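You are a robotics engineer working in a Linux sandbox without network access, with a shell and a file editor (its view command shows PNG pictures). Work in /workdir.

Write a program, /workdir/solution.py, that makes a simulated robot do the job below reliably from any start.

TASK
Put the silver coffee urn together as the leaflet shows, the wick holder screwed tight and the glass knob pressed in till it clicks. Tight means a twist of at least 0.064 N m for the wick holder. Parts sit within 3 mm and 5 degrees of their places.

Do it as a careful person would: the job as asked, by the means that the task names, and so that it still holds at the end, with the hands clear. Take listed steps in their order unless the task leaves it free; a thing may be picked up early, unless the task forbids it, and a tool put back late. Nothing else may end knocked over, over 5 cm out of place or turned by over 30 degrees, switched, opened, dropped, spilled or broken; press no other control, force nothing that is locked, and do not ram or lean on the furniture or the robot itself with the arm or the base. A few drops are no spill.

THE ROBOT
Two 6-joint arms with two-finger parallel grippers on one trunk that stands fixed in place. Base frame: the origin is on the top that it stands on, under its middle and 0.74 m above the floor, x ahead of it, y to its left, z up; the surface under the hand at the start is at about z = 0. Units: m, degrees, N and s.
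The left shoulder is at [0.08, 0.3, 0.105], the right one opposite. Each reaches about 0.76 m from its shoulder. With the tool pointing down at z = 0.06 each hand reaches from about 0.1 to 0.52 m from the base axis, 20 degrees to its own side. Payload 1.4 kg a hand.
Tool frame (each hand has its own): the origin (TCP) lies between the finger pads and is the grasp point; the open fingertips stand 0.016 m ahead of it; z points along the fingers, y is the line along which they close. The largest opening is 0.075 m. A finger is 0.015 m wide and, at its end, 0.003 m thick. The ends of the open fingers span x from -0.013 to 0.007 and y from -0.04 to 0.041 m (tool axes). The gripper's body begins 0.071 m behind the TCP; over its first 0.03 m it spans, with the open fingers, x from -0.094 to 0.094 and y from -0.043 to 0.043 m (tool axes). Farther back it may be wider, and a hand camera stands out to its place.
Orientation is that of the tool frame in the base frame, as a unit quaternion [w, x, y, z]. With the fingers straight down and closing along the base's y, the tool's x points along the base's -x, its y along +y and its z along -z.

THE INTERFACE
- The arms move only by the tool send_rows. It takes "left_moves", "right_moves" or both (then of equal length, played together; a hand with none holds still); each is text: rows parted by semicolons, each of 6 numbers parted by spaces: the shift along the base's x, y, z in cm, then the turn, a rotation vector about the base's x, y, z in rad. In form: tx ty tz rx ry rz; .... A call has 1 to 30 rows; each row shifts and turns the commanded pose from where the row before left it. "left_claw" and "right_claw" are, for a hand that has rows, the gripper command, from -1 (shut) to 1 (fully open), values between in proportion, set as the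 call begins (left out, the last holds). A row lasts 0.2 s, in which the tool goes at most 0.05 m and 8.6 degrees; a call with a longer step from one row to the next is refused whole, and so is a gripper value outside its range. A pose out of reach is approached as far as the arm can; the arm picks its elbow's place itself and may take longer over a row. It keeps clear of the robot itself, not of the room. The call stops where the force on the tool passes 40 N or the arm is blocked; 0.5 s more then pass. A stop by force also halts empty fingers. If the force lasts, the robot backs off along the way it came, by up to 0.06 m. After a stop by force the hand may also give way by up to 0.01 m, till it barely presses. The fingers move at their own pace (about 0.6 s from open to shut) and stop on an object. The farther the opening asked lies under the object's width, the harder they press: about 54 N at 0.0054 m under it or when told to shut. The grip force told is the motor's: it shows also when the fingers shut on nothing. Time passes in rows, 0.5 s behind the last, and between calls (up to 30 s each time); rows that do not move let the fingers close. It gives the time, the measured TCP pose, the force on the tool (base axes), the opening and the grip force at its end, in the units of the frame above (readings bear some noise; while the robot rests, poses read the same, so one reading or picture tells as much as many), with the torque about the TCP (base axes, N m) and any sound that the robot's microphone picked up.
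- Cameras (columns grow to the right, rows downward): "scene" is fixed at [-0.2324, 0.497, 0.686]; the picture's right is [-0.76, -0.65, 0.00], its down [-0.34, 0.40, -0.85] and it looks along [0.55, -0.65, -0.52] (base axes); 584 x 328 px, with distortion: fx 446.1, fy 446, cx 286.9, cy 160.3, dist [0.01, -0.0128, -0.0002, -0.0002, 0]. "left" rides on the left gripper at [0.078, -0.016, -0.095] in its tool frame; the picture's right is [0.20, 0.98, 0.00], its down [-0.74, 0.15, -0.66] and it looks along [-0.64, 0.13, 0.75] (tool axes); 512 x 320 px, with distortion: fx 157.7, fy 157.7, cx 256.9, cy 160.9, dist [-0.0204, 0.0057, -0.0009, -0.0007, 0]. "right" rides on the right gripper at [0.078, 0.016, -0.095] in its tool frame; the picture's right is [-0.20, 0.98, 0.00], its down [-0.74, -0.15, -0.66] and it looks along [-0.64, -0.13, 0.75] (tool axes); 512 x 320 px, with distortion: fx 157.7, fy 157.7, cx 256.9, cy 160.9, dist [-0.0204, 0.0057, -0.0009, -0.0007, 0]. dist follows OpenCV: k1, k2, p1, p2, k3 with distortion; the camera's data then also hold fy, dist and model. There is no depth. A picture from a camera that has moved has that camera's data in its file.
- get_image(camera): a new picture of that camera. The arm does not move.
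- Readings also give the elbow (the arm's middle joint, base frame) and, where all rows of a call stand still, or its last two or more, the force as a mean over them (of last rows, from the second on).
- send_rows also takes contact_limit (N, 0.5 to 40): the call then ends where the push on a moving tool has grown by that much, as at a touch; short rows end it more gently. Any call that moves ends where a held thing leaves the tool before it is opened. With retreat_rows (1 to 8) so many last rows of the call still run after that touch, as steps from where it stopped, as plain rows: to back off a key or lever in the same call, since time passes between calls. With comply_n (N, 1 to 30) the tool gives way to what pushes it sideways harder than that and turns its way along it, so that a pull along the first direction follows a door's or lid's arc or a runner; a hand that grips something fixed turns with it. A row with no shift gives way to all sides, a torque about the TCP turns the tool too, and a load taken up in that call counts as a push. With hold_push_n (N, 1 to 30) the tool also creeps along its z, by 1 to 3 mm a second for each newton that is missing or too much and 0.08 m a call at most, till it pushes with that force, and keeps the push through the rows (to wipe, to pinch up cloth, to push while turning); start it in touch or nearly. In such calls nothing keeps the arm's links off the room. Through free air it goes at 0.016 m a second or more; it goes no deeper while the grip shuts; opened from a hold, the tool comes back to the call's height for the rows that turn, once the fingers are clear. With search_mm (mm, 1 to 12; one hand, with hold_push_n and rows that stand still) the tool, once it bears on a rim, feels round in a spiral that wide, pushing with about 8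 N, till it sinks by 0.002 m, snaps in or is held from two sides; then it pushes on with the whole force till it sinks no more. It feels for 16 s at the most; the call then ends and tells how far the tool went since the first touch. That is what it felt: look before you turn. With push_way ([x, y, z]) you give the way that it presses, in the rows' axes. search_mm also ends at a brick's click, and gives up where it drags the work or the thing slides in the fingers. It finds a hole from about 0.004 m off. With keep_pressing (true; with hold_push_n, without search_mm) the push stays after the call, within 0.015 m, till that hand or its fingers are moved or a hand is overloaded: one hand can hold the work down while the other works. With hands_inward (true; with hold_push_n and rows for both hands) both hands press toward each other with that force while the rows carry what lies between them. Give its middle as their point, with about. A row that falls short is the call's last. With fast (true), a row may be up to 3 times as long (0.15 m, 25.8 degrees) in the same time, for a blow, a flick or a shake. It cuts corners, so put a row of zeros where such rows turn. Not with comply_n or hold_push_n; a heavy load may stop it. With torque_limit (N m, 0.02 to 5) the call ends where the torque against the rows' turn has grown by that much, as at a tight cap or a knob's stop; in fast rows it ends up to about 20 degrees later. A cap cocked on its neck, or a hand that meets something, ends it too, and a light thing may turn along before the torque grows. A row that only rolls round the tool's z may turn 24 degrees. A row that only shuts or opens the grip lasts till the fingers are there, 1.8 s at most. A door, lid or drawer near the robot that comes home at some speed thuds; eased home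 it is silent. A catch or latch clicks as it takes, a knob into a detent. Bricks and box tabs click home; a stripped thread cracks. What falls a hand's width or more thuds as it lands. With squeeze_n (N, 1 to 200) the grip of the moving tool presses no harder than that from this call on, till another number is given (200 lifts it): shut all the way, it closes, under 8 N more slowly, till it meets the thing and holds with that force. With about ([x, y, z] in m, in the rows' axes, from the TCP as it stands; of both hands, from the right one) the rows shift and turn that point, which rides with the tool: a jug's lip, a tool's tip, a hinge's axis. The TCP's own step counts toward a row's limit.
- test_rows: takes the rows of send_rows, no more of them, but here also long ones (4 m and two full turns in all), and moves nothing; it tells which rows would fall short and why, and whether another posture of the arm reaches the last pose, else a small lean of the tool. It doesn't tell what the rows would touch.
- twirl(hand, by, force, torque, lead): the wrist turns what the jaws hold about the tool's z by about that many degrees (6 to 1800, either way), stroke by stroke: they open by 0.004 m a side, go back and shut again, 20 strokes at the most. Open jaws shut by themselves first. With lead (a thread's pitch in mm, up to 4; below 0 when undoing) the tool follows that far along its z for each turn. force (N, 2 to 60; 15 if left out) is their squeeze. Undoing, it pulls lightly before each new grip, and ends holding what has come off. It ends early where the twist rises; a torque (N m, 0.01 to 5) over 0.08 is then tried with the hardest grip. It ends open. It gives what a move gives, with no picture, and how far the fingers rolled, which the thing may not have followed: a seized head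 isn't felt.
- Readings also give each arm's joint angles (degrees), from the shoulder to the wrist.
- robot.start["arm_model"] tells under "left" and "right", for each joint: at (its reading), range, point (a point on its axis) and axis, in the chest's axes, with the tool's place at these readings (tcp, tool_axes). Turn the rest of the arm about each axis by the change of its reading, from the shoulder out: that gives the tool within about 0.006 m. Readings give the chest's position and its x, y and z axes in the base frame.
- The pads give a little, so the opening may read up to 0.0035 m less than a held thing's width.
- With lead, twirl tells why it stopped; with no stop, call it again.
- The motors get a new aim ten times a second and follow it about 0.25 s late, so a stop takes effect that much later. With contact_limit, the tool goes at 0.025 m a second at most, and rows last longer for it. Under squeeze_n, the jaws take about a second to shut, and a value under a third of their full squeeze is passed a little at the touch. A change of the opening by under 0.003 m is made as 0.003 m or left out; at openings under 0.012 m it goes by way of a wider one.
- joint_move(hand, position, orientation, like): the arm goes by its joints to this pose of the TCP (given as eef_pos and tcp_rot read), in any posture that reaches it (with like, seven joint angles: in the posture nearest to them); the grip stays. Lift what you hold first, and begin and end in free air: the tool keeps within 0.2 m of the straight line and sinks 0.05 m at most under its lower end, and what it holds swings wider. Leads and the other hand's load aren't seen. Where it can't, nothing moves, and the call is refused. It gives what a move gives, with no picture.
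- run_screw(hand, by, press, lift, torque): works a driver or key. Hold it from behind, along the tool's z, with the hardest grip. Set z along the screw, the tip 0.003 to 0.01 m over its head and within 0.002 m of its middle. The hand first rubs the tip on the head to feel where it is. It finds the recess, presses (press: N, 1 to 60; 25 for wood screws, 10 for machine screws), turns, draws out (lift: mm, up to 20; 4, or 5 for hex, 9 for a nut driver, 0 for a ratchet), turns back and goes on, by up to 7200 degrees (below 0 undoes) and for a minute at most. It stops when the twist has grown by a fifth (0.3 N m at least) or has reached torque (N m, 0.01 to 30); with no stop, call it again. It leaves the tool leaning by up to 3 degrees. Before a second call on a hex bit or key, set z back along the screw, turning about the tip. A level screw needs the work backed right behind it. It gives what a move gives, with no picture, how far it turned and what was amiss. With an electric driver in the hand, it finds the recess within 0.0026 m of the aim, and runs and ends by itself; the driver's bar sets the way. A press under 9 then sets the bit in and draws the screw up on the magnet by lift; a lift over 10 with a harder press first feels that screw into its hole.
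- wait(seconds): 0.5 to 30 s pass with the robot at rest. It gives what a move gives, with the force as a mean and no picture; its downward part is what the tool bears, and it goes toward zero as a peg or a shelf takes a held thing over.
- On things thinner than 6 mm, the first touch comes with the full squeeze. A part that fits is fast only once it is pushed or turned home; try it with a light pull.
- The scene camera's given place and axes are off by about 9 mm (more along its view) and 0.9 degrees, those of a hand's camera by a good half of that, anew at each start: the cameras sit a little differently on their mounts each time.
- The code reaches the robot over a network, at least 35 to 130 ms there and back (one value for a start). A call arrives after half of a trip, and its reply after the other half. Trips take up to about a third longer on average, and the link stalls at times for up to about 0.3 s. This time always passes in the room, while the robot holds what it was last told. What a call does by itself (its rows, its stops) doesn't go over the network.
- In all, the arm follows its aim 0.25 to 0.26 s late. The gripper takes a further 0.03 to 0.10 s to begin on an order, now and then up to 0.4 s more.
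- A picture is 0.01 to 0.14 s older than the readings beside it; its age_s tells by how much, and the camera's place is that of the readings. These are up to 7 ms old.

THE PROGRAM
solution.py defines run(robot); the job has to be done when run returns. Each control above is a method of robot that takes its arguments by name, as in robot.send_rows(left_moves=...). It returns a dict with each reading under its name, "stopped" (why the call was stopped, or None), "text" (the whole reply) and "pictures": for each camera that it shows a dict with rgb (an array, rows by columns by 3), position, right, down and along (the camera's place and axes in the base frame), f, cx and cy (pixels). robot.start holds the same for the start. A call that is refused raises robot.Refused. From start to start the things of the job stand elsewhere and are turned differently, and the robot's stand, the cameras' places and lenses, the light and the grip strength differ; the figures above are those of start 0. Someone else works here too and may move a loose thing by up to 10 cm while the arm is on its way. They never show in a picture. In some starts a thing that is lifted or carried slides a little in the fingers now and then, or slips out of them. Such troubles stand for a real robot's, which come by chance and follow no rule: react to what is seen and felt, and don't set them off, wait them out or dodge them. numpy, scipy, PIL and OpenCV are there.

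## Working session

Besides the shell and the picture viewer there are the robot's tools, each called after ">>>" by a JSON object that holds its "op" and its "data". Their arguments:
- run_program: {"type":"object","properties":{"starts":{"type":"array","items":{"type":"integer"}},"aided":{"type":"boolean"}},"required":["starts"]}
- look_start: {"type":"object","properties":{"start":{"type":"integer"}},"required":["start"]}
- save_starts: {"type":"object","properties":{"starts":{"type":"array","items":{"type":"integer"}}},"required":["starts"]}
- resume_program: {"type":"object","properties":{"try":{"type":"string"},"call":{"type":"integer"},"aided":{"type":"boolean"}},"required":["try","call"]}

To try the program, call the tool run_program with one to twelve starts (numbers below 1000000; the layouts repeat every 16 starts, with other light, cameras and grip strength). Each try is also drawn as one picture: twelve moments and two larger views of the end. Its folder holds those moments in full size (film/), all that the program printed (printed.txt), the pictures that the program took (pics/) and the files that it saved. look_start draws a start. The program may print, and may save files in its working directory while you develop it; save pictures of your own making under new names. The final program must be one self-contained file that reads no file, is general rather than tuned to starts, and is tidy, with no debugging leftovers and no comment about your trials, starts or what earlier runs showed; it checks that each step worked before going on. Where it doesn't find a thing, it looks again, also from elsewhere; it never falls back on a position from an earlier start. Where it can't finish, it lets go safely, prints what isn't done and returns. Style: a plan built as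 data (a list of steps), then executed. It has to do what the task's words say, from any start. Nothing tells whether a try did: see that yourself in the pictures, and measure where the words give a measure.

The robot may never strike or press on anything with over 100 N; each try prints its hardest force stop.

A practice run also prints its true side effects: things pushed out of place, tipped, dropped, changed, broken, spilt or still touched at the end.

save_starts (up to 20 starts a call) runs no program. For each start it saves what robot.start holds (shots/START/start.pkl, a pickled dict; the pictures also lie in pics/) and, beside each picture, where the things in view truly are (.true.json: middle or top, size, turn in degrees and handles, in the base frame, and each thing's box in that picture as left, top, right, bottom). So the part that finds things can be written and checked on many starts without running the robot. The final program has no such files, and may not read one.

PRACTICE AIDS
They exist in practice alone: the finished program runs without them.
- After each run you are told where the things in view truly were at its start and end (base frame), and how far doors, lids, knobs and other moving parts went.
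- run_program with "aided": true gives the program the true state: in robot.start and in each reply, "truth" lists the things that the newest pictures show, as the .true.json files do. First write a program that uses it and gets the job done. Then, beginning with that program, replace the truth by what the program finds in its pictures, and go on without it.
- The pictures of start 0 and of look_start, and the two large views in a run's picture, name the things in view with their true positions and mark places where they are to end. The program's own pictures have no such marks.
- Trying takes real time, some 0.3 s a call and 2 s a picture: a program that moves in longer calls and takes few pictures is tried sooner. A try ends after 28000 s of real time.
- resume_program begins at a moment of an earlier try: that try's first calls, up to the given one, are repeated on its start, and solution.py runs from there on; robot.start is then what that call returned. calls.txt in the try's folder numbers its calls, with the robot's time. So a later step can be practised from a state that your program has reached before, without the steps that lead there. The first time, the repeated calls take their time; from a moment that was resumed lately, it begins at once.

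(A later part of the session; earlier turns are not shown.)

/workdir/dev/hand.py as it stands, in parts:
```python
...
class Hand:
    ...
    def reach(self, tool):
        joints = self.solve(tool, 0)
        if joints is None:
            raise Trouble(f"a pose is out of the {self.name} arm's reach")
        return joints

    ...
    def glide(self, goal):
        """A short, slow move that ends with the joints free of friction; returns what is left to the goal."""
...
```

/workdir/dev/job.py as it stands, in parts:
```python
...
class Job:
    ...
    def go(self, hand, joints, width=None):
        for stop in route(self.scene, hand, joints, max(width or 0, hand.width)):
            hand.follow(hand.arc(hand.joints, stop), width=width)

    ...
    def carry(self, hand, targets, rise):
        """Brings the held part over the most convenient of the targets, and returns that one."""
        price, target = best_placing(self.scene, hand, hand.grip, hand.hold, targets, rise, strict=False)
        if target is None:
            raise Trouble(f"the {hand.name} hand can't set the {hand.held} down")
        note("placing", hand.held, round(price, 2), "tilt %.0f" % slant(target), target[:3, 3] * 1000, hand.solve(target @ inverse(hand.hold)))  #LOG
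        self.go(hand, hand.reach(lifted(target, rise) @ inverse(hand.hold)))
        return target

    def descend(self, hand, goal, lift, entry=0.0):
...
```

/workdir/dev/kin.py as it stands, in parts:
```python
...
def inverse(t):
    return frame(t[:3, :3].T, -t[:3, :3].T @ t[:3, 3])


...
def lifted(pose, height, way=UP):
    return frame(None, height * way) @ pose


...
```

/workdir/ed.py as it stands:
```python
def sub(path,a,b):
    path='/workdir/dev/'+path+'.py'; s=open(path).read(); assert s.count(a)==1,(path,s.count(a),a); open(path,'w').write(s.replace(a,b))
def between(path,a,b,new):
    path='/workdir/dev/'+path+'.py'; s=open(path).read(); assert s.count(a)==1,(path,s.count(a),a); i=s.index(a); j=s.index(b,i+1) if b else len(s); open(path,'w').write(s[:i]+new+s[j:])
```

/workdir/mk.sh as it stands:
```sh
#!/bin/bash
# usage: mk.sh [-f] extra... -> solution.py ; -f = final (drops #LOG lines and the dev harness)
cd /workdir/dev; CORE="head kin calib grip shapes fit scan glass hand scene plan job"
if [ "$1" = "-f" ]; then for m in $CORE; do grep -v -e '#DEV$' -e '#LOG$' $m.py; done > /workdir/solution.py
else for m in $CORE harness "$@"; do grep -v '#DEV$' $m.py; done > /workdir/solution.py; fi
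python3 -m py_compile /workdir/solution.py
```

```bash
cd /workdir && python3 - <<'E'
from ed import *
sub('job','''        self.go(hand, hand.reach(lifted(target, rise) @ inverse(hand.hold)))
        return target
''','''        over = lifted(target, rise) @ inverse(hand.hold)
        self.go(hand, hand.reach(over))
        hand.glide(over)
        return target
''')
E
./mk.sh x1 && cat dev/kin.py dev/calib.py dev/grip.py
```

```text
from head import *  #DEV

# ---------------------------------------------------------------- geometry
UP = np.array([0.0, 0.0, 1.0])
FINGERS_DOWN = np.diag([-1.0, 1.0, -1.0])


def rot(axis, degrees):
    c, s = np.cos(np.radians(degrees)), np.sin(np.radians(degrees))
    if axis == "x":
        return np.array([[1, 0, 0], [0, c, -s], [0, s, c]])
    if axis == "y":
        return np.array([[c, 0, s], [0, 1, 0], [-s, 0, c]])
    return np.array([[c, -s, 0], [s, c, 0], [0, 0, 1]])


def from_rotvec(v):
    return Rotation.from_rotvec(v).as_matrix()


def to_rotvec(m):
    return Rotation.from_matrix(m).as_rotvec()


def unit(v):
    v = np.asarray(v, float)
    return v / np.linalg.norm(v)


def frame(rotation=None, origin=(0.0, 0.0, 0.0)):
    t = np.eye(4)
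    if rotation is not None:
        t[:3, :3] = rotation
    t[:3, 3] = origin
    return t


def inverse(t):
    return frame(t[:3, :3].T, -t[:3, :3].T @ t[:3, 3])


def apply(t, points):
    return np.asarray(points) @ t[:3, :3].T + t[:3, 3]


def wrap(degrees):
    return (degrees + 180.0) % 360.0 - 180.0


def lifted(pose, height, way=UP):
    return frame(None, height * way) @ pose


def slant(a, b=np.eye(4)):
    """Degrees between the z axes of two poses."""
    return float(np.degrees(np.arccos(np.clip(a[:3, 2] @ b[:3, 2], -1, 1))))


def levelled(pose, up=UP):
    """The pose tipped about its origin until its z axis points up."""
    axis = np.cross(pose[:3, 2], up)
    angle = np.arctan2(np.linalg.norm(axis), pose[:3, 2] @ up)
    return frame(from_rotvec(angle * unit(axis + 1e-12 * pose[:3, 0])) @ pose[:3, :3], pose[:3, 3])


def tool_axes(heading, pitch=0.0):
    """Fingers down, then raised by pitch toward the heading; the jaws close level."""
    return rot("z", heading) @ rot("y", -pitch) @ FINGERS_DOWN


# -------------------------------------------------------------- kinematics
SIDE = {"left": 1.0, "right": -1.0}
UPPER_ARM, FOREARM, WRIST_DROP = 0.264, np.array([0.245, 0.0, 0.06]), 0.074
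WRIST_TO_TCP = np.array([-0.044, 0.0, -0.1663])
JOINT_RANGE = np.array([[-148, 148], [-88, 118], [2, 158], [-88, 88], [-88, 88], [-118, 118]], float)


def arm_base(hand):
    return np.array([0.06, 0.3 * SIDE[hand], 0.105])


def joints_of(reading, hand):
    a, s = reading[hand + "_joint angles"], SIDE[hand]
    return np.array([-s * a[0], a[1], a[3], a[4], s * (a[5] - 90.0), s * a[6]])


def links(hand, q):
    """Frames of shoulder, elbow, wrist pitch, wrist yaw, roll and tool."""
    shoulder = frame(rot("z", q[0]), arm_base(hand)) @ frame(rot("y", q[1]), (0.02, 0, 0))
    elbow = shoulder @ frame(rot("y", q[2] - 90), (0, 0, UPPER_ARM))
    pitch = elbow @ frame(rot("y", q[3] - 90), FOREARM)
    yaw = pitch @ frame(rot("x", q[4]), (0, 0, -WRIST_DROP))
    roll = yaw @ frame(rot("z", q[5]))
    return shoulder, elbow, pitch, yaw, roll, roll @ frame(FINGERS_DOWN, WRIST_TO_TCP)


def forward(hand, q):
    return links(hand, q)[-1]


def solve_joints(hand, tool):
    """Joint angles for a tool pose, or None where the arm is too short."""
    roll = tool[:3, :3] @ FINGERS_DOWN
    wrist = tool[:3, 3] - roll @ WRIST_TO_TCP - arm_base(hand)
    heading = np.degrees(np.arctan2(wrist[1], wrist[0]))
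    local = rot("z", -heading) @ roll
    lean = np.degrees(np.arctan2(local[0, 2], local[2, 2]))
    side = -np.degrees(np.arcsin(np.clip(local[1, 2], -1, 1)))
    spin = np.degrees(np.arctan2(local[1, 0], local[1, 1]))
    x, _, z = rot("z", -heading) @ wrist + WRIST_DROP * rot("y", lean)[:, 2] - (0.02, 0, 0)
    fore, span = np.linalg.norm(FOREARM), np.hypot(x, z)
    if not abs(UPPER_ARM - fore) + 0.02 < span < UPPER_ARM + fore - 0.004:
        return None
    shoulder = np.degrees(np.arctan2(x, z) - np.arccos((UPPER_ARM**2 + span**2 - fore**2) / (2 * UPPER_ARM * span)))
    bend = np.degrees(np.arccos((span**2 - UPPER_ARM**2 - fore**2) / (2 * UPPER_ARM * fore)))
    elbow = bend + np.degrees(np.arctan2(FOREARM[2], FOREARM[0]))
    return np.array([heading, shoulder, elbow, lean - shoulder - elbow + 180, side, spin])


def tool_reading(reading, hand):
    w, x, y, z = reading[hand + "_tcp_rot"]
    return frame(Rotation.from_quat([x, y, z, w]).as_matrix(), reading[hand + "_eef_pos"])


def jacobian(hand, q, point):
    """Shift of a point on the hand (m) and turn of the hand (rad) for each degree of each joint."""
    shoulder, elbow, pitch, yaw, roll, _ = links(hand, q)
    origins = np.array([arm_base(hand)] + [f[:3, 3] for f in (shoulder, elbow, pitch, yaw, roll)])
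    axes = np.array([UP, shoulder[:3, 1], elbow[:3, 1], pitch[:3, 1], yaw[:3, 0], roll[:3, 2]])
    return np.radians(np.vstack([np.cross(axes, point - origins).T, axes.T]))


def gravity_torques(hand, q, load):
    """Rough torque (N m) of the links' weight, and of a held load (kg, place in the tool frame), at each joint."""
    shoulder, elbow, pitch, yaw, roll, tool = links(hand, q)
    masses = [(1.2, apply(shoulder, (0, 0, 0.132))), (1.0, apply(elbow, (0.12, 0, 0.05))),
              (0.4, apply(pitch, (0, 0, -0.05))), (0.35, apply(yaw, (0, 0, -0.02))),
              (0.6, apply(roll, (-0.02, 0, -0.08))), (load[0], apply(tool, load[1]))]
    torques = np.zeros(6)
    for i, (mass, place) in enumerate(masses):
        torques[:i + 2] += np.degrees(-9.81 * mass * jacobian(hand, q, place)[2, :i + 2])
    return torques


def pose_gap(a, b):
    """Shift and rotation vector, in base axes, that take pose b to pose a."""
    return np.r_[a[:3, 3] - b[:3, 3], to_rotvec(a[:3, :3] @ b[:3, :3].T)]


def motor_angles(reading, hand):
    """Joint angles, sharpened by the finer reading of the tool's pose."""
    q = joints_of(reading, hand)
    tool = forward(hand, q)
    weight = np.repeat([1 / 0.00012, 1 / 0.001], 3)
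    j = jacobian(hand, q, tool[:3, 3]) * weight[:, None]
    gap = pose_gap(tool_reading(reading, hand), tool) * weight
    return q + np.linalg.solve(j.T @ j + np.eye(6) / 0.045**2, j.T @ gap)
from kin import *  #DEV

# ------------------------------------------------------------------ cameras
def camera_pose(picture):
    u, _, vt = np.linalg.svd(np.array([picture["right"], picture["down"], picture["along"]]).T)
    return frame(u @ vt, picture["position"])


class View:
    """A hand camera's picture, with the motors' state at the time."""

    def __init__(self, picture, arm, motors, flank, load, width):
        self.rgb = np.ascontiguousarray(picture["rgb"])
        self.size = np.array(self.rgb.shape[1::-1])
        self.focal = np.array([picture["f"], picture.get("fy", picture["f"])], float)
        self.middle = np.array([picture["cx"], picture["cy"]], float) - 0.5
        self.dist = np.array(picture.get("dist", np.zeros(5)), float)
        self.arm, self.motors, self.flank, self.width = arm, motors, flank, width
        self.torques = gravity_torques(arm.name, motors, load)
        self.slack = np.zeros(6)
        self.hidden = np.zeros(self.rgb.shape[:2], bool)
        self.place()

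    def place(self):
        self.joints = self.motors + self.arm.bend(self.torques, self.flank) + self.slack
        self.tool = self.arm.foot @ forward(self.arm.name, self.joints)
        self.pose = self.tool @ self.arm.mount

    def pixels(self, points):
        """Pixels of points given in the camera's frame; far outside the picture if behind it."""
        depth = np.maximum(points[..., 2], 1e-3)
        x, y = np.clip(points[..., 0] / depth, -9, 9), np.clip(points[..., 1] / depth, -9, 9)
        k1, k2, p1, p2, k3 = self.dist
        r2 = np.minimum(x * x + y * y, 4.5)
        radial = 1 + r2 * (k1 + r2 * (k2 + r2 * k3))
        u = x * radial + 2 * p1 * x * y + p2 * (r2 + 2 * x * x)
        v = y * radial + p1 * (r2 + 2 * y * y) + 2 * p2 * x * y
        return np.stack([u, v], -1) * self.focal + self.middle

    def project(self, points):
        return self.pixels(apply(inverse(self.pose), points))

    def sees(self, pixels, border=2):
        inside = np.all((pixels >= border) & (pixels <= self.size - 1 - border), axis=-1)
        column, row = np.moveaxis(np.clip(np.rint(pixels), 0, self.size - 1).astype(int), -1, 0)
        return inside & ~self.hidden[row, column]


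# --------------------------------------------------------- self-calibration
NO_LOAD = (0.0, (0.0, 0.0, 0.0))
OFFSET, MOUNT, SAG, PLAY, FOOT = (slice(k, k + 6) for k in range(0, 30, 6))
ARM_PRIOR = np.r_[np.zeros(12), 0, 0.045, 0.07, 0.28, 0.9, 0.55, 0.125, 0.02, 0.005, 0.02, 0.05, 0.025, np.zeros(6)]
ARM_SPREAD = np.r_[2, 0.6, 0.6, 2.5, 2, 3, 0.0035, 0.0025, 0.007, [0.006] * 3, 1e-4, 0.025, 0.03, 0.1, 0.3, 0.3, [0.025] * 6, [0.008] * 3, 0.005, 0.005, 1e-5]
JOINT_SLACK = np.array([0.04, 0.025, 0.025, 0.04, 0.05, 0.04])


class ArmModel:
    """What lies between the motors' readings and the true hand: offsets, sag, play and the camera's mount."""

    def __init__(self, name, start):
        self.name = name
        self.drawn_mount = inverse(tool_reading(start, name)) @ camera_pose(start["pictures"][name])
        self.params = ARM_PRIOR.copy()

    @property
    def mount(self):
        error = self.params[MOUNT]
        return self.drawn_mount @ frame(from_rotvec(error[3:]), error[:3])

    @property
    def foot(self):
        error, base = self.params[FOOT], arm_base(self.name)
        return frame(from_rotvec(error[3:]), base + error[:3]) @ frame(None, -base)

    def bend(self, torques, flank):
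        return self.params[OFFSET] + self.params[SAG] * torques - self.params[PLAY] * flank


def stereographic_rays(columns, rows):
    x, y = (columns - 300.0) / 480.0, (rows - 210.0) / 480.0
    return np.stack([2 * x, 2 * y, 1 - x * x - y * y], -1) / (1 + x * x + y * y)[..., None]


def landmarks(view):
    """Rays and descriptors of SIFT features, found on a projection that keeps shapes up to the picture's edge."""
    pixels = view.pixels(stereographic_rays(*np.meshgrid(np.arange(600.0), np.arange(420.0)))).astype(np.float32)
    grey = cv2.remap(cv2.cvtColor(view.rgb, cv2.COLOR_RGB2GRAY), pixels, None, cv2.INTER_CUBIC, None, cv2.BORDER_REPLICATE)
    usable = cv2.erode(np.uint8(view.sees(pixels)), np.ones((9, 9), np.uint8))
    sift = cv2.SIFT_create(1200, contrastThreshold=0.012, enable_precise_upscale=True)
    keys, codes = sift.detectAndCompute(grey, usable)
    keep = [i for i, key in enumerate(keys) if key.size < 14]
    if not keep:
        return np.zeros((0, 3)), np.zeros((0, 128), np.float32)
    return stereographic_rays(*np.array([keys[i].pt for i in keep]).T), np.sqrt(codes / codes.sum(1, keepdims=True))[keep]


def pair_up(a, b):
    """Indices of descriptors that are clearly each other's best match."""
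    if min(len(a), len(b)) < 10:
        return np.zeros((2, 0), int)
    likeness = a @ b.T
    rows, best = np.arange(len(a)), likeness.argmax(1)
    first, mutual = likeness[rows, best], likeness.argmax(0)[best] == rows
    likeness[rows, best] = 0
    rows = rows[mutual & (1 - first < 0.55 * (1 - likeness.max(1)))]
    return np.array([rows, best[rows]])


def epipolar_miss(a, b, baseline):
    """Angle (rad) by which two rays from the ends of a baseline fail to meet."""
    across_a, across_b = np.cross(baseline, a), np.cross(baseline, b)
    return np.sum(across_a * b, 1) / np.sqrt(np.sum(across_a**2 + across_b**2, 1) + 1e-8)


def calibrate(arms, views):
    """Fits the arms' models so that the rays to the same landmark meet; returns the points where they do."""
    marks = [landmarks(view) for view in views]
    ends, rays = [], []
    for i, j in zip(*np.triu_indices(len(views), 1)):
        gap = pose_gap(views[i].pose, views[j].pose)
        if np.linalg.norm(gap[:3]) > 0.015 and views[i].pose[:3, 2] @ views[j].pose[:3, 2] > 0.3:
            first, second = pair_up(marks[i][1], marks[j][1])
            if len(first) >= 12:
                ends.append(np.tile([i, j], (len(first), 1)))
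                rays.append(np.stack([marks[i][0][first], marks[j][0][second]], 1))
    if not ends:
        return np.zeros((0, 3))
    ends, rays = np.vstack(ends), np.vstack(rays)
    width, count = len(ARM_PRIOR), len(views)
    owner = np.array([arms.index(view.arm) for view in views])
    firmness = np.concatenate([ARM_SPREAD] * len(arms) + [JOINT_SLACK] * count)**-2.0
    columns = (6 * ends[:, :, None] + np.arange(6)).ravel()
    for scale in (0.03, 0.02, 0.012, 0.008, 0.005, 0.004, 0.003, 0.002, 0.002, 0.0015, 0.0015, 0.0015):
        poses = np.array([view.pose for view in views])[ends]
        a, b = np.einsum("nkij,nkj->kni", poses[..., :3, :3], rays)
        baseline = poses[:, 1, :3, 3] - poses[:, 0, :3, 3]
        miss = epipolar_miss(a, b, baseline)
        slopes = np.zeros((len(miss), 12))
        for k, nudge in enumerate(1e-6 * np.eye(3)):
            slopes[:, 6 + k] = (epipolar_miss(a, b, baseline + nudge) - miss) / 1e-6
            slopes[:, 3 + k] = (epipolar_miss(a + np.cross(nudge, a), b, baseline) - miss) / 1e-6
            slopes[:, 9 + k] = (epipolar_miss(a, b + np.cross(nudge, b), baseline) - miss) / 1e-6
        slopes[:, :3] = -slopes[:, 6:9]
        weight = 1 / (1 + (miss / (2 * scale))**2) / (2 * scale)
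        by_pose = sparse.csr_matrix(((slopes * weight[:, None]).ravel(), columns, 12 * np.arange(len(miss) + 1)), (len(miss), 6 * count))
        chain = np.zeros((6 * count, len(firmness)))
        for k, view in enumerate(views):
            eye = apply(inverse(view.arm.foot), view.pose[:3, 3])
            j = jacobian(view.arm.name, view.joints, eye)
            own = chain[6 * k:6 * k + 6, owner[k] * width:(owner[k] + 1) * width]
            own[:, OFFSET], own[:, SAG], own[:, PLAY] = j, j * view.torques, -j * view.flank
            own[:, MOUNT] = np.kron(np.eye(2), view.pose[:3, :3])
            own[:, FOOT] = np.eye(6)
            own[:3, FOOT][:, 3:] = np.cross(np.eye(3), eye - arm_base(view.arm.name)).T
            chain[6 * k:6 * k + 6, len(arms) * width + 6 * k:][:, :6] = j
        drift = np.concatenate([arm.params - ARM_PRIOR for arm in arms] + [view.slack for view in views])
        info = chain.T @ (by_pose.T @ by_pose).toarray() @ chain + np.diag(firmness)
        change = -np.linalg.solve(info, chain.T @ (by_pose.T @ (miss * weight)) + firmness * drift)
        for k, arm in enumerate(arms):
            arm.params += change[k * width:(k + 1) * width]
        for view, slack in zip(views, change[len(arms) * width:].reshape(-1, 6)):
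            view.slack += slack
            view.place()
    across = np.cross(a, b)
    parallax = np.sum(across**2, 1)
    distance = np.sum(np.cross(baseline, b) * across, 1) / (parallax + 1e-9)
    sound = (np.abs(miss) < 0.003) & (parallax > 0.04) & (distance > 0.05) & (distance < 0.7)
    return poses[sound, 0, :3, 3] + distance[sound, None] * a[sound]
from calib import *  #DEV

# ------------------------------------------------------------ gripper shape
FINGER_SECTIONS = np.array([[16, -6, 6, 2.5], [8, -12, 7, 3], [-10, -22, 7, 5.5], [-52, -60, 9, 22], [-72, -85, 10, 24]]) / 1000
PALM = np.array([[x, y, z] for x, y in ((-0.094, -0.045), (-0.094, 0.045), (0.012, -0.045), (0.012, 0.045), (0.029, -0.033), (0.029, 0.033))
                 for z in (-0.071, -0.101)])


def finger_corners(width, side):
    """Corners of the finger's cross-sections, from the tip up, in the tool's frame."""
    return np.array([[[x, side * (width / 2 + y), z] for x in (far, near) for y in (0, thick)]
                     for z, far, near, thick in FINGER_SECTIONS])


def gripper_mask(view):
    mask, to_camera = np.zeros(view.rgb.shape[:2], np.uint8), inverse(view.arm.mount)
    solids = [PALM] + [corners[k:k + 2].reshape(-1, 3) for corners in (finger_corners(view.width, -1), finger_corners(view.width, 1))
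                       for k in range(len(FINGER_SECTIONS) - 1)]
    for solid in solids:
        cv2.fillConvexPoly(mask, cv2.convexHull(np.int32(16 * view.pixels(apply(to_camera, solid)))), 1, shift=4)
    return cv2.dilate(mask, cv2.getStructuringElement(cv2.MORPH_ELLIPSE, (7, 7))) > 0
```

>>> {"op": "run_program", "data": {"starts": [112,113,114,115,116,117,118,119,120,121,124,127], "aided": true}}

```text
start 112: the program ran to its end; ended at 1059 s after 881 calls; force stops 0; side effects: none; picture: runs/027_start112/film.png
truly, at the start (base frame, m): urn plinth middle [0.275, -0.305, 0.007], turned -84.0 degrees; spirit burner middle [0.354, -0.181, 0.023], turned 178.0 degrees; urn stand middle [0.229, -0.038, 0.039], turned -82.0 degrees; urn pot middle [0.338, -0.06, 0.052], turned -172.0 degrees; pump stem middle [0.317, -0.656, 0.053], turned 57.0 degrees; coffee basket middle [0.206, -0.429, 0.024], turned -108.0 degrees; spreader plate middle [0.196, -0.568, 0.014], turned -47.0 degrees; urn lid middle [0.355, -0.485, 0.025], turned -90.0 degrees; wick holder middle [0.286, -0.202, 0.019], turned -72.0 degrees; glass knob middle [0.291, -0.571, 0.022], turned 28.0 degrees; red napkin middle [0.315, 0.264, 0.022], its own corners [[0.302, 0.245, 0.001], [0.382, 0.198, 0.009], [0.361, 0.274, 0.041], [0.213, 0.362, 0.001]], 22% lying open; gallery rail middle [0.57, 0.316, 0.021], turned 0.0 degrees; gallery rail middle [0.57, 0.273, 0.021], turned 0.0 degrees; gallery rail middle [0.57, 0.359, 0.021], turned 0.0 degrees; gallery rail middle [0.57, 0.23, 0.021], turned 0.0 degrees; basket board middle [0.305, -0.545, 0.004], turned -90.0 degrees
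truly, at the end (base frame, m): urn plinth middle [0.276, -0.305, 0.007], turned -84.0 degrees; spirit burner middle [0.276, -0.305, 0.023], turned 68.0 degrees; urn stand middle [0.275, -0.305, 0.039], turned -151.0 degrees; urn pot middle [0.291, -0.298, 0.107], turned 115.0 degrees; urn lid middle [0.277, -0.305, 0.162], turned -63.0 degrees; wick holder middle [0.276, -0.305, 0.04], turned 113.0 degrees; glass knob middle [0.277, -0.305, 0.186], turned 74.0 degrees; red napkin middle [0.315, 0.264, 0.022], its own corners [[0.302, 0.245, 0.001], [0.382, 0.198, 0.009], [0.361, 0.274, 0.041], [0.213, 0.362, 0.001]], 22% lying open; basket board middle [0.305, -0.545, 0.004], turned -90.0 degrees; gallery rail middle [0.57, 0.359, 0.021], turned 0.0 degrees; gallery rail middle [0.57, 0.316, 0.021], turned 0.0 degrees; gallery rail middle [0.57, 0.273, 0.021], turned 0.0 degrees; gallery rail middle [0.57, 0.23, 0.021], turned 0.0 degrees; urn leaflet middle [0.582, -0.316, 0.133], turned -91.0 degrees; pot board middle [0.286, -0.088, 0.004], turned -82.0 degrees; napkin holder middle [0.558, 0.07, 0.011], turned -90.0 degrees
the wick holder is tight: 0.14 N m after 880 degrees
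the knob has clicked in at about 19 N

start 113: the program ran to its end; ended at 1123 s after 728 calls; force stops 0; side effects: none; picture: runs/027_start113/film.png
truly, at the start (base frame, m): urn plinth middle [0.328, 0.085, 0.007], turned 3.0 degrees; spirit burner middle [0.228, 0.255, 0.023], turned 95.0 degrees; urn stand middle [0.193, 0.436, 0.036], turned -33.0 degrees; urn pot middle [0.36, 0.336, 0.052], turned -180.0 degrees; pump stem middle [0.395, -0.173, 0.053], turned -54.0 degrees; coffee basket middle [0.258, -0.053, 0.024], turned -157.0 degrees; spreader plate middle [0.296, -0.251, 0.015], turned -16.0 degrees; urn lid middle [0.355, -0.085, 0.025], turned -90.0 degrees; wick holder middle [0.384, 0.244, 0.019], turned -62.0 degrees; glass knob middle [0.203, -0.239, 0.022], turned 139.0 degrees; pot board middle [0.305, 0.315, 0.004], turned -90.0 degrees; folded t-shirt middle [0.565, -0.36, 0.031], turned 91.0 degrees; folded t-shirt middle [0.555, -0.364, 0.01], turned 89.0 degrees; basket board middle [0.305, -0.145, 0.004], turned -90.0 degrees; sailboat t-shirt middle [0.296, -0.497, 0.032], its own corners (two of the hem, then the upper outer ends) [[0.3, -0.576, 0.001], [0.292, -0.504, 0.001], [0.394, -0.448, 0.001], [0.219, -0.552, 0.001]], the middle of its top edge [0.318, -0.413, 0.005], 21% lying open; napkin holder middle [0.558, 0.47, 0.011], turned -90.0 degrees
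truly, at the end (base frame, m): urn plinth middle [0.328, 0.085, 0.007], turned 3.0 degrees; spirit burner middle [0.328, 0.084, 0.023], turned 25.0 degrees; urn stand middle [0.329, 0.084, 0.039], turned -132.0 degrees; urn pot middle [0.339, 0.098, 0.107], turned 148.0 degrees; pump stem middle [0.395, -0.173, 0.053], turned -54.0 degrees; coffee basket middle [0.258, -0.053, 0.024], turned -157.0 degrees; spreader plate middle [0.296, -0.251, 0.015], turned -16.0 degrees; urn lid middle [0.355, -0.085, 0.025], turned -90.0 degrees; wick holder middle [0.328, 0.084, 0.04], turned -76.0 degrees; glass knob middle [0.203, -0.239, 0.022], turned 139.0 degrees; sailboat t-shirt middle [0.296, -0.497, 0.032], its own corners (two of the hem, then the upper outer ends) [[0.3, -0.576, 0.001], [0.292, -0.504, 0.001], [0.394, -0.448, 0.001], [0.219, -0.552, 0.001]], the middle of its top edge [0.318, -0.413, 0.005], 21% lying open; pot board middle [0.305, 0.315, 0.004], turned -90.0 degrees; basket board middle [0.305, -0.145, 0.004], turned -90.0 degrees; folded t-shirt middle [0.565, -0.36, 0.031], turned 91.0 degrees; folded t-shirt middle [0.555, -0.364, 0.01], turned 89.0 degrees; urn leaflet middle [0.584, 0.021, 0.133], turned -95.0 degrees
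the wick holder is tight: 0.14 N m after 780 degrees
place the pot: the pot doesn't sit right
place the pot: the pot doesn't sit right
place the pot: the pot doesn't sit right
place the pot: the pot doesn't sit right
place the pot: the pot doesn't sit right
place the pot: the pot can't be made out
not done:

start 114: the program ran to its end; ended at 1048 s after 920 calls; force stops 0; side effects: none; picture: runs/027_start114/film.png
truly, at the start (base frame, m): urn plinth middle [0.216, 0.036, 0.007], turned 178.0 degrees; spirit burner middle [0.225, 0.213, 0.023], turned 136.0 degrees; urn stand middle [0.188, 0.374, 0.036], turned 91.0 degrees; urn pot middle [0.35, 0.289, 0.052], turned 180.0 degrees; pump stem middle [0.362, -0.224, 0.053], turned 26.0 degrees; coffee basket middle [0.344, -0.302, 0.024], turned 68.0 degrees; spreader plate middle [0.245, -0.217, 0.015], turned -90.0 degrees; urn lid middle [0.343, -0.121, 0.025], turned 96.0 degrees; wick holder middle [0.217, 0.284, 0.019], turned 162.0 degrees; glass knob middle [0.253, -0.292, 0.022], turned -147.0 degrees; pot board middle [0.294, 0.267, 0.004], turned -90.0 degrees; basket board middle [0.305, -0.195, 0.004], turned -90.0 degrees; folded t-shirt middle [0.565, -0.41, 0.031], turned 91.0 degrees; folded t-shirt middle [0.555, -0.414, 0.01], turned 89.0 degrees; napkin holder middle [0.558, 0.42, 0.011], turned -90.0 degrees; sailboat t-shirt middle [0.296, -0.547, 0.032], its own corners (two of the hem, then the upper outer ends) [[0.3, -0.626, 0.001], [0.292, -0.554, 0.001], [0.394, -0.498, 0.001], [0.219, -0.602, 0.001]], the middle of its top edge [0.318, -0.463, 0.005], 21% lying open
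truly, at the end (base frame, m): urn plinth middle [0.216, 0.036, 0.007], turned 178.0 degrees; spirit burner middle [0.215, 0.036, 0.023], turned 54.0 degrees; urn stand middle [0.215, 0.036, 0.039], turned -34.0 degrees; urn pot middle [0.225, 0.049, 0.107], turned 143.0 degrees; pump stem middle [0.216, 0.036, 0.112], turned 80.0 degrees; coffee basket middle [0.216, 0.036, 0.125], turned 146.0 degrees; spreader plate middle [0.216, 0.037, 0.148], turned -40.0 degrees; urn lid middle [0.216, 0.036, 0.162], turned 130.0 degrees; glass knob middle [0.216, 0.036, 0.186], turned -73.0 degrees; pot board middle [0.294, 0.267, 0.004], turned -90.0 degrees; sailboat t-shirt middle [0.296, -0.547, 0.032], its own corners (two of the hem, then the upper outer ends) [[0.3, -0.626, 0.001], [0.292, -0.554, 0.001], [0.394, -0.498, 0.001], [0.219, -0.602, 0.001]], the middle of its top edge [0.318, -0.463, 0.005], 21% lying open; basket board middle [0.305, -0.195, 0.004], turned -90.0 degrees; red napkin middle [0.315, 0.614, 0.022], its own corners [[0.302, 0.595, 0.001], [0.382, 0.548, 0.009], [0.361, 0.624, 0.041], [0.213, 0.712, 0.001]], 22% lying open; folded t-shirt middle [0.565, -0.41, 0.031], turned 91.0 degrees; napkin holder middle [0.558, 0.42, 0.011], turned -90.0 degrees; folded t-shirt middle [0.555, -0.414, 0.01], turned 89.0 degrees
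the wick holder is tight: 0.14 N m after 800 degrees
the knob has clicked in at about 19 N

start 115: the simulator could not run this start; take another

start 116: the program ran to its end; ended at 1055 s after 842 calls; force stops 0; side effects: none; picture: runs/027_start116/film.png
truly, at the start (base frame, m): urn plinth middle [0.265, 0.085, 0.007], turned -90.0 degrees; spirit burner middle [0.205, 0.199, 0.023], turned 123.0 degrees; urn stand middle [0.187, 0.409, 0.036], turned 21.0 degrees; urn pot middle [0.36, 0.336, 0.052], turned -180.0 degrees; pump stem middle [0.399, -0.185, 0.053], turned -32.0 degrees; coffee basket middle [0.257, -0.041, 0.024], turned -24.0 degrees; spreader plate middle [0.211, -0.227, 0.015], turned -71.0 degrees; urn lid middle [0.355, -0.085, 0.025], turned -90.0 degrees; wick holder middle [0.225, 0.273, 0.019], turned -47.0 degrees; glass knob middle [0.282, -0.189, 0.022], turned -111.0 degrees; pot board middle [0.305, 0.315, 0.004], turned -90.0 degrees; folded t-shirt middle [0.565, -0.36, 0.031], turned 91.0 degrees; folded t-shirt middle [0.555, -0.364, 0.01], turned 89.0 degrees; basket board middle [0.305, -0.145, 0.004], turned -90.0 degrees; sailboat t-shirt middle [0.296, -0.497, 0.032], its own corners (two of the hem, then the upper outer ends) [[0.3, -0.576, 0.001], [0.292, -0.504, 0.001], [0.394, -0.448, 0.001], [0.219, -0.552, 0.001]], the middle of its top edge [0.318, -0.413, 0.005], 21% lying open; napkin holder middle [0.558, 0.47, 0.011], turned -90.0 degrees
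truly, at the end (base frame, m): urn plinth middle [0.265, 0.085, 0.007], turned -90.0 degrees; spirit burner middle [0.265, 0.084, 0.023], turned 80.0 degrees; urn stand middle [0.265, 0.084, 0.039], turned -80.0 degrees; urn pot middle [0.28, 0.088, 0.107], turned 104.0 degrees; pump stem middle [0.265, 0.085, 0.112], turned 13.0 degrees; coffee basket middle [0.265, 0.085, 0.125], turned -28.0 degrees; urn lid middle [0.264, 0.086, 0.162], turned -76.0 degrees; glass knob middle [0.264, 0.086, 0.186], turned -75.0 degrees; pot board middle [0.305, 0.315, 0.004], turned -90.0 degrees; sailboat t-shirt middle [0.296, -0.497, 0.032], its own corners (two of the hem, then the upper outer ends) [[0.3, -0.576, 0.001], [0.292, -0.504, 0.001], [0.394, -0.448, 0.001], [0.219, -0.552, 0.001]], the middle of its top edge [0.318, -0.413, 0.005], 21% lying open; basket board middle [0.305, -0.145, 0.004], turned -90.0 degrees; red napkin middle [0.315, 0.664, 0.022], its own corners [[0.302, 0.645, 0.001], [0.382, 0.598, 0.009], [0.361, 0.674, 0.041], [0.213, 0.762, 0.001]], 22% lying open; folded t-shirt middle [0.565, -0.36, 0.031], turned 91.0 degrees; folded t-shirt middle [0.555, -0.364, 0.01], turned 89.0 degrees; napkin holder middle [0.558, 0.47, 0.011], turned -90.0 degrees; gallery rail middle [0.57, 0.63, 0.021], turned 0.0 degrees
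the wick holder is tight: 0.14 N m after 780 degrees
place the lid: the lid is not where it was
the knob has clicked in at about 19 N

start 117: the program ran to its end; ended at 1099 s after 867 calls; force stops 0; side effects: none; picture: runs/027_start117/film.png
truly, at the start (base frame, m): urn plinth middle [0.238, 0.077, 0.007], turned 38.0 degrees; spirit burner middle [0.188, 0.22, 0.022], turned 54.0 degrees; urn stand middle [0.201, 0.385, 0.039], turned 110.0 degrees; urn pot middle [0.35, 0.338, 0.052], turned -178.0 degrees; pump stem middle [0.376, -0.194, 0.053], turned -76.0 degrees; coffee basket middle [0.243, -0.078, 0.024], turned -91.0 degrees; spreader plate middle [0.192, -0.164, 0.014], turned -123.0 degrees; urn lid middle [0.353, -0.094, 0.025], turned -91.0 degrees; wick holder middle [0.374, 0.236, 0.019], turned -31.0 degrees; glass knob middle [0.297, -0.217, 0.022], turned 38.0 degrees; pot board middle [0.296, 0.314, 0.004], turned -88.0 degrees; folded t-shirt middle [0.565, -0.36, 0.031], turned 91.0 degrees; basket board middle [0.302, -0.154, 0.004], turned -91.0 degrees; folded t-shirt middle [0.555, -0.364, 0.01], turned 89.0 degrees; sailboat t-shirt middle [0.296, -0.497, 0.032], its own corners (two of the hem, then the upper outer ends) [[0.3, -0.576, 0.001], [0.292, -0.504, 0.001], [0.394, -0.448, 0.001], [0.219, -0.552, 0.001]], the middle of its top edge [0.318, -0.413, 0.005], 21% lying open; napkin holder middle [0.558, 0.47, 0.011], turned -90.0 degrees
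truly, at the end (base frame, m): urn plinth middle [0.238, 0.077, 0.007], turned 38.0 degrees; spirit burner middle [0.238, 0.077, 0.023], turned 11.0 degrees; urn stand middle [0.238, 0.077, 0.039], turned 23.0 degrees; urn pot middle [0.253, 0.083, 0.107], turned 112.0 degrees; pump stem middle [0.239, 0.077, 0.112], turned -34.0 degrees; coffee basket middle [0.239, 0.078, 0.125], turned -76.0 degrees; spreader plate middle [0.239, 0.078, 0.148], turned 180.0 degrees; urn lid middle [0.239, 0.077, 0.162], turned -61.0 degrees; glass knob middle [0.239, 0.077, 0.186], turned 79.0 degrees; pot board middle [0.296, 0.314, 0.004], turned -88.0 degrees; sailboat t-shirt middle [0.296, -0.497, 0.032], its own corners (two of the hem, then the upper outer ends) [[0.3, -0.576, 0.001], [0.292, -0.504, 0.001], [0.394, -0.448, 0.001], [0.219, -0.552, 0.001]], the middle of its top edge [0.318, -0.413, 0.005], 21% lying open; basket board middle [0.302, -0.154, 0.004], turned -91.0 degrees; red napkin middle [0.315, 0.664, 0.022], its own corners [[0.302, 0.645, 0.001], [0.382, 0.598, 0.009], [0.361, 0.674, 0.041], [0.213, 0.762, 0.001]], 22% lying open; folded t-shirt middle [0.565, -0.36, 0.031], turned 91.0 degrees; folded t-shirt middle [0.555, -0.364, 0.01], turned 89.0 degrees; napkin holder middle [0.558, 0.47, 0.011], turned -90.0 degrees
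the wick holder is tight: 0.14 N m after 780 degrees
the knob has clicked in at about 19 N

start 118: the simulator could not run this start; take another

start 119: the program ran to its end; ended at 1213 s after 968 calls; force stops 0; side effects: none; picture: runs/027_start119/film.png
truly, at the start (base frame, m): urn plinth middle [0.318, 0.09, 0.007], turned -166.0 degrees; spirit burner middle [0.189, 0.207, 0.02], turned 107.0 degrees; urn stand middle [0.255, 0.373, 0.039], turned -90.0 degrees; urn pot middle [0.36, 0.336, 0.052], turned -180.0 degrees; pump stem middle [0.36, -0.165, 0.053], turned 26.0 degrees; coffee basket middle [0.239, -0.052, 0.024], turned 159.0 degrees; spreader plate middle [0.204, -0.159, 0.015], turned -54.0 degrees; urn lid middle [0.343, -0.07, 0.025], turned 88.0 degrees; wick holder middle [0.358, 0.228, 0.019], turned -98.0 degrees; glass knob middle [0.296, -0.21, 0.022], turned 28.0 degrees; pot board middle [0.305, 0.315, 0.004], turned -90.0 degrees; folded t-shirt middle [0.565, -0.36, 0.031], turned 91.0 degrees; folded t-shirt middle [0.555, -0.364, 0.01], turned 89.0 degrees; basket board middle [0.305, -0.145, 0.004], turned -90.0 degrees; sailboat t-shirt middle [0.296, -0.497, 0.032], its own corners (two of the hem, then the upper outer ends) [[0.3, -0.576, 0.001], [0.292, -0.504, 0.001], [0.394, -0.448, 0.001], [0.219, -0.552, 0.001]], the middle of its top edge [0.318, -0.413, 0.005], 21% lying open; napkin holder middle [0.558, 0.47, 0.011], turned -90.0 degrees
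truly, at the end (base frame, m): urn plinth middle [0.318, 0.09, 0.007], turned -166.0 degrees; spirit burner middle [0.318, 0.09, 0.023], turned 61.0 degrees; urn stand middle [0.317, 0.09, 0.039], turned -140.0 degrees; urn pot middle [0.329, 0.101, 0.107], turned 133.0 degrees; pump stem middle [0.318, 0.09, 0.112], turned 68.0 degrees; urn lid middle [0.317, 0.091, 0.162], turned 104.0 degrees; glass knob middle [0.317, 0.091, 0.186], turned 61.0 degrees; pot board middle [0.305, 0.315, 0.004], turned -90.0 degrees; sailboat t-shirt middle [0.296, -0.497, 0.032], its own corners (two of the hem, then the upper outer ends) [[0.3, -0.576, 0.001], [0.292, -0.504, 0.001], [0.394, -0.448, 0.001], [0.219, -0.552, 0.001]], the middle of its top edge [0.318, -0.413, 0.005], 21% lying open; basket board middle [0.305, -0.145, 0.004], turned -90.0 degrees; red napkin middle [0.315, 0.664, 0.022], its own corners [[0.302, 0.645, 0.001], [0.382, 0.598, 0.009], [0.361, 0.674, 0.041], [0.213, 0.762, 0.001]], 22% lying open; folded t-shirt middle [0.565, -0.36, 0.031], turned 91.0 degrees; folded t-shirt middle [0.555, -0.364, 0.01], turned 89.0 degrees; napkin holder middle [0.558, 0.47, 0.011], turned -90.0 degrees; gallery rail middle [0.57, 0.63, 0.021], turned 0.0 degrees
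place the burner: the left arm has stopped: stopped in row 5 (left hand): the held thing left the tool; the commanded pose is now the measured one
the wick holder is tight: 0.14 N m after 800 degrees
place the basket: the right arm has stopped: stopped in row 4 (right hand): the held thing left the tool; the commanded pose is now the measured one
the knob has clicked in at about 16 N

start 120: the simulator could not run this start; take another

start 121: the simulator could not run this start; take another

start 124: the program ran to its end; ended at 1460 s after 1029 calls; force stops 0; side effects: none; picture: runs/027_start124/film.png
truly, at the start (base frame, m): urn plinth middle [0.232, 0.083, 0.007], turned -75.0 degrees; spirit burner middle [0.221, 0.216, 0.023], turned -171.0 degrees; urn stand middle [0.214, 0.387, 0.039], turned -77.0 degrees; urn pot middle [0.325, 0.375, 0.052], turned -167.0 degrees; pump stem middle [0.37, -0.23, 0.053], turned -90.0 degrees; coffee basket middle [0.245, -0.07, 0.024], turned -90.0 degrees; spreader plate middle [0.196, -0.174, 0.014], turned -172.0 degrees; urn lid middle [0.349, -0.13, 0.025], turned -180.0 degrees; wick holder middle [0.288, 0.233, 0.019], turned 113.0 degrees; glass knob middle [0.127, -0.226, 0.014], turned -125.0 degrees; pot board middle [0.276, 0.341, 0.004], turned -77.0 degrees; folded t-shirt middle [0.565, -0.36, 0.031], turned 91.0 degrees; folded t-shirt middle [0.555, -0.364, 0.01], turned 89.0 degrees; basket board middle [0.305, -0.145, 0.004], turned -90.0 degrees; sailboat t-shirt middle [0.296, -0.497, 0.032], its own corners (two of the hem, then the upper outer ends) [[0.3, -0.576, 0.001], [0.292, -0.504, 0.001], [0.394, -0.448, 0.001], [0.219, -0.552, 0.001]],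 the middle of its top edge [0.318, -0.413, 0.005], 21% lying open; napkin holder middle [0.558, 0.47, 0.011], turned -90.0 degrees
truly, at the end (base frame, m): urn plinth middle [0.232, 0.083, 0.007], turned -75.0 degrees; spirit burner middle [0.231, 0.083, 0.023], turned 119.0 degrees; urn stand middle [0.231, 0.083, 0.039], turned -143.0 degrees; urn pot middle [0.243, 0.093, 0.107], turned 132.0 degrees; pump stem middle [0.231, 0.082, 0.112], turned -30.0 degrees; spreader plate middle [0.231, 0.083, 0.148], turned -178.0 degrees; urn lid middle [0.231, 0.083, 0.162], turned -143.0 degrees; glass knob middle [0.231, 0.083, 0.186], turned -136.0 degrees; pot board middle [0.276, 0.341, 0.004], turned -77.0 degrees; sailboat t-shirt middle [0.296, -0.497, 0.032], its own corners (two of the hem, then the upper outer ends) [[0.3, -0.576, 0.001], [0.292, -0.504, 0.001], [0.394, -0.448, 0.001], [0.219, -0.552, 0.001]], the middle of its top edge [0.318, -0.413, 0.005], 21% lying open; basket board middle [0.305, -0.145, 0.004], turned -90.0 degrees; red napkin middle [0.315, 0.664, 0.022], its own corners [[0.302, 0.645, 0.001], [0.382, 0.598, 0.009], [0.361, 0.674, 0.041], [0.213, 0.762, 0.001]], 22% lying open; folded t-shirt middle [0.565, -0.36, 0.031], turned 91.0 degrees; folded t-shirt middle [0.555, -0.364, 0.01], turned 89.0 degrees; napkin holder middle [0.558, 0.47, 0.011], turned -90.0 degrees; urn leaflet middle [0.531, 0.038, 0.133], turned -91.0 degrees
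the wick holder is tight: 0.14 N m after 800 degrees
the knob has clicked in at about 19 N

start 127: the simulator could not run this start; take another
```

```bash
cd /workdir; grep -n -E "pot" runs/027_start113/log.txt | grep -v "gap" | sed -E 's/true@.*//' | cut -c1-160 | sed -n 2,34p
```

```text
12:[80 84s]  pot [361.1 312.9 49.5] tilt 0.8 
80:[389 481s] inspect pot score 0.71 [69. 70.] at [360.4 312.4 6.1] tilt 0.7 moved [-0.2 -0.7 -0. ] [-0.2 -0. -0.1] 
81:[392 481s] grasp pot left 3.2 pitch 20 [ 10. -0.8 113.9 48.1 -1.4 -3.8]
82:[396 492s] hover pot score 0.61 [61.] at [359.8 313.1 6. ] tilt 1.1 moved [-0.6 0.7 -0.2] [ 0.2 0.4 -0. ] 
83:[400 499s] held pot score 0.30 [30.] at [ 23.8 -40.1 79.5] tilt 161.4 moved [-3.3 1.2 0.8] [-0.8 -1.5 0.3] 
84:[401 499s] placing pot 0.0 tilt 0 [323. 79.9 63.1] [-32.6 7.1 92.6 61.9 -0.3 2.7]
85:[423 515s] held pot score 0.43 [43.] at [ 27.1 -40.8 78.3] tilt 158.2 moved [ 3.3 -0.7 -1.2] [ 1.3 3.2 -0.5] 
87:[425 519s] held pot score 0.48 [48.] at [ 25.5 -40. 78.6] tilt 159.1 moved [-1.6 0.8 0.3] [-0.5 -0.9 0.2] 
94:[432 542s] LEFT pot [0. 0. 0.] -1.1
96:[443 554s] inspect pot score 0.39 [42. 34.] at [325.4 75.3 60.4] tilt 1.6 moved [ 0.8 -4. -1.7] [-0.8 1.3 4.5] 
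97:[443 554s] SEAT pot [ 3.5 -5. -2.2] tilt 1.2 
98:[443 554s] TROUBLE place pot the pot doesn't sit right
102:[452 563s] inspect pot score 0.50 [44. 53.] at [323.2 77.3 61.9] tilt 2.2 moved [-2.2 2. 1.5] [1.4 2.1 0.6] 
103:[452 563s] SEAT pot [ 2.8 -4. -0.8] tilt 3.7 
104:[456 563s] grasp pot left 3.2 pitch 20 [-45.7 8.8 90.3 62.4 -1.7 1.2]
105:[460 573s] hover pot score 0.53 [53.] at [323.3 77.7 61.4] tilt 1.9 moved [ 0.2 0.3 -0.5] [ 0.7 -0.4 -0. ] 
106:[464 580s] held pot score 0.39 [39.] at [23. 40.7 79.9] tilt 161.4 moved [-2.9 -0.6 0.4] [ 0.5 -1.2 -0.1] 
107:[465 580s] placing pot 0.0 tilt 0 [322.7 80.2 62.7] [-46.9 6.7 92.9 61.9 -0.7 -3.1]
108:[469 586s] held pot score 0.51 [51.] at [23.7 41.4 79.5] tilt 160.2 moved [ 0.7 0.7 -0.5] [-1.1 1.2 0.6] 
110:[471 590s] held pot score 0.53 [53.] at [23.5 41.5 79.6] tilt 160.3 moved [-0.2 0.1 0.1] [-0.1 -0.1 0. ] 
117:[479 616s] LEFT pot [0. 0. 0.] -0.5
119:[490 628s] inspect pot score 0.46 [42. 48.] at [325. 76.7 60.9] tilt 1.1 moved [ 0.4 -1.8 -1.3] [ 0.4 2.1 -4.7] 
120:[490 628s] SEAT pot [ 3.8 -4.2 -1.4] tilt 2.5 
121:[490 628s] TROUBLE place pot the pot doesn't sit right
125:[499 637s] inspect pot score 0.56 [59. 51.] at [324.8 77.5 61. ] tilt 1.4 moved [-0.1 0.9 0. ] [0.6 0.4 1.4] 
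126:[499 637s] SEAT pot [ 4. -3.7 -1.3] tilt 3.2 
127:[502 637s] grasp pot left 3.2 pitch 20 [-45.8 8. 91.6 61.5 -2. -1.5]
128:[506 647s] hover pot score 0.52 [52.] at [323.7 78. 61.2] tilt 1.7 moved [-1.1 0.4 0.2] [ 0.5 0.2 -0. ] 
129:[510 654s] held pot score 0.56 [56.] at [24.8 41.6 83.2] tilt 160.6 moved [-0.7 0.3 3.7] [-0.8 -0.4 0.3] 
130:[511 654s] placing pot 0.0 tilt 0 [322.7 80. 62.3] [-46.3 6.7 92.1 61.9 -0.5 1.7]
131:[515 659s] held pot score 0.57 [57.] at [24.4 41.5 83.3] tilt 160.7 moved [-0.4 -0.1 0.1] [ 0.1 -0.1 -0. ] 
133:[517 664s] held pot score 0.53 [53.] at [24.5 41.6 83.4] tilt 160.6 moved [0.1 0.1 0.1] [-0. 0.1 -0. ] 
140:[523 683s] LEFT pot [0. 0. 0.] -0.8
```

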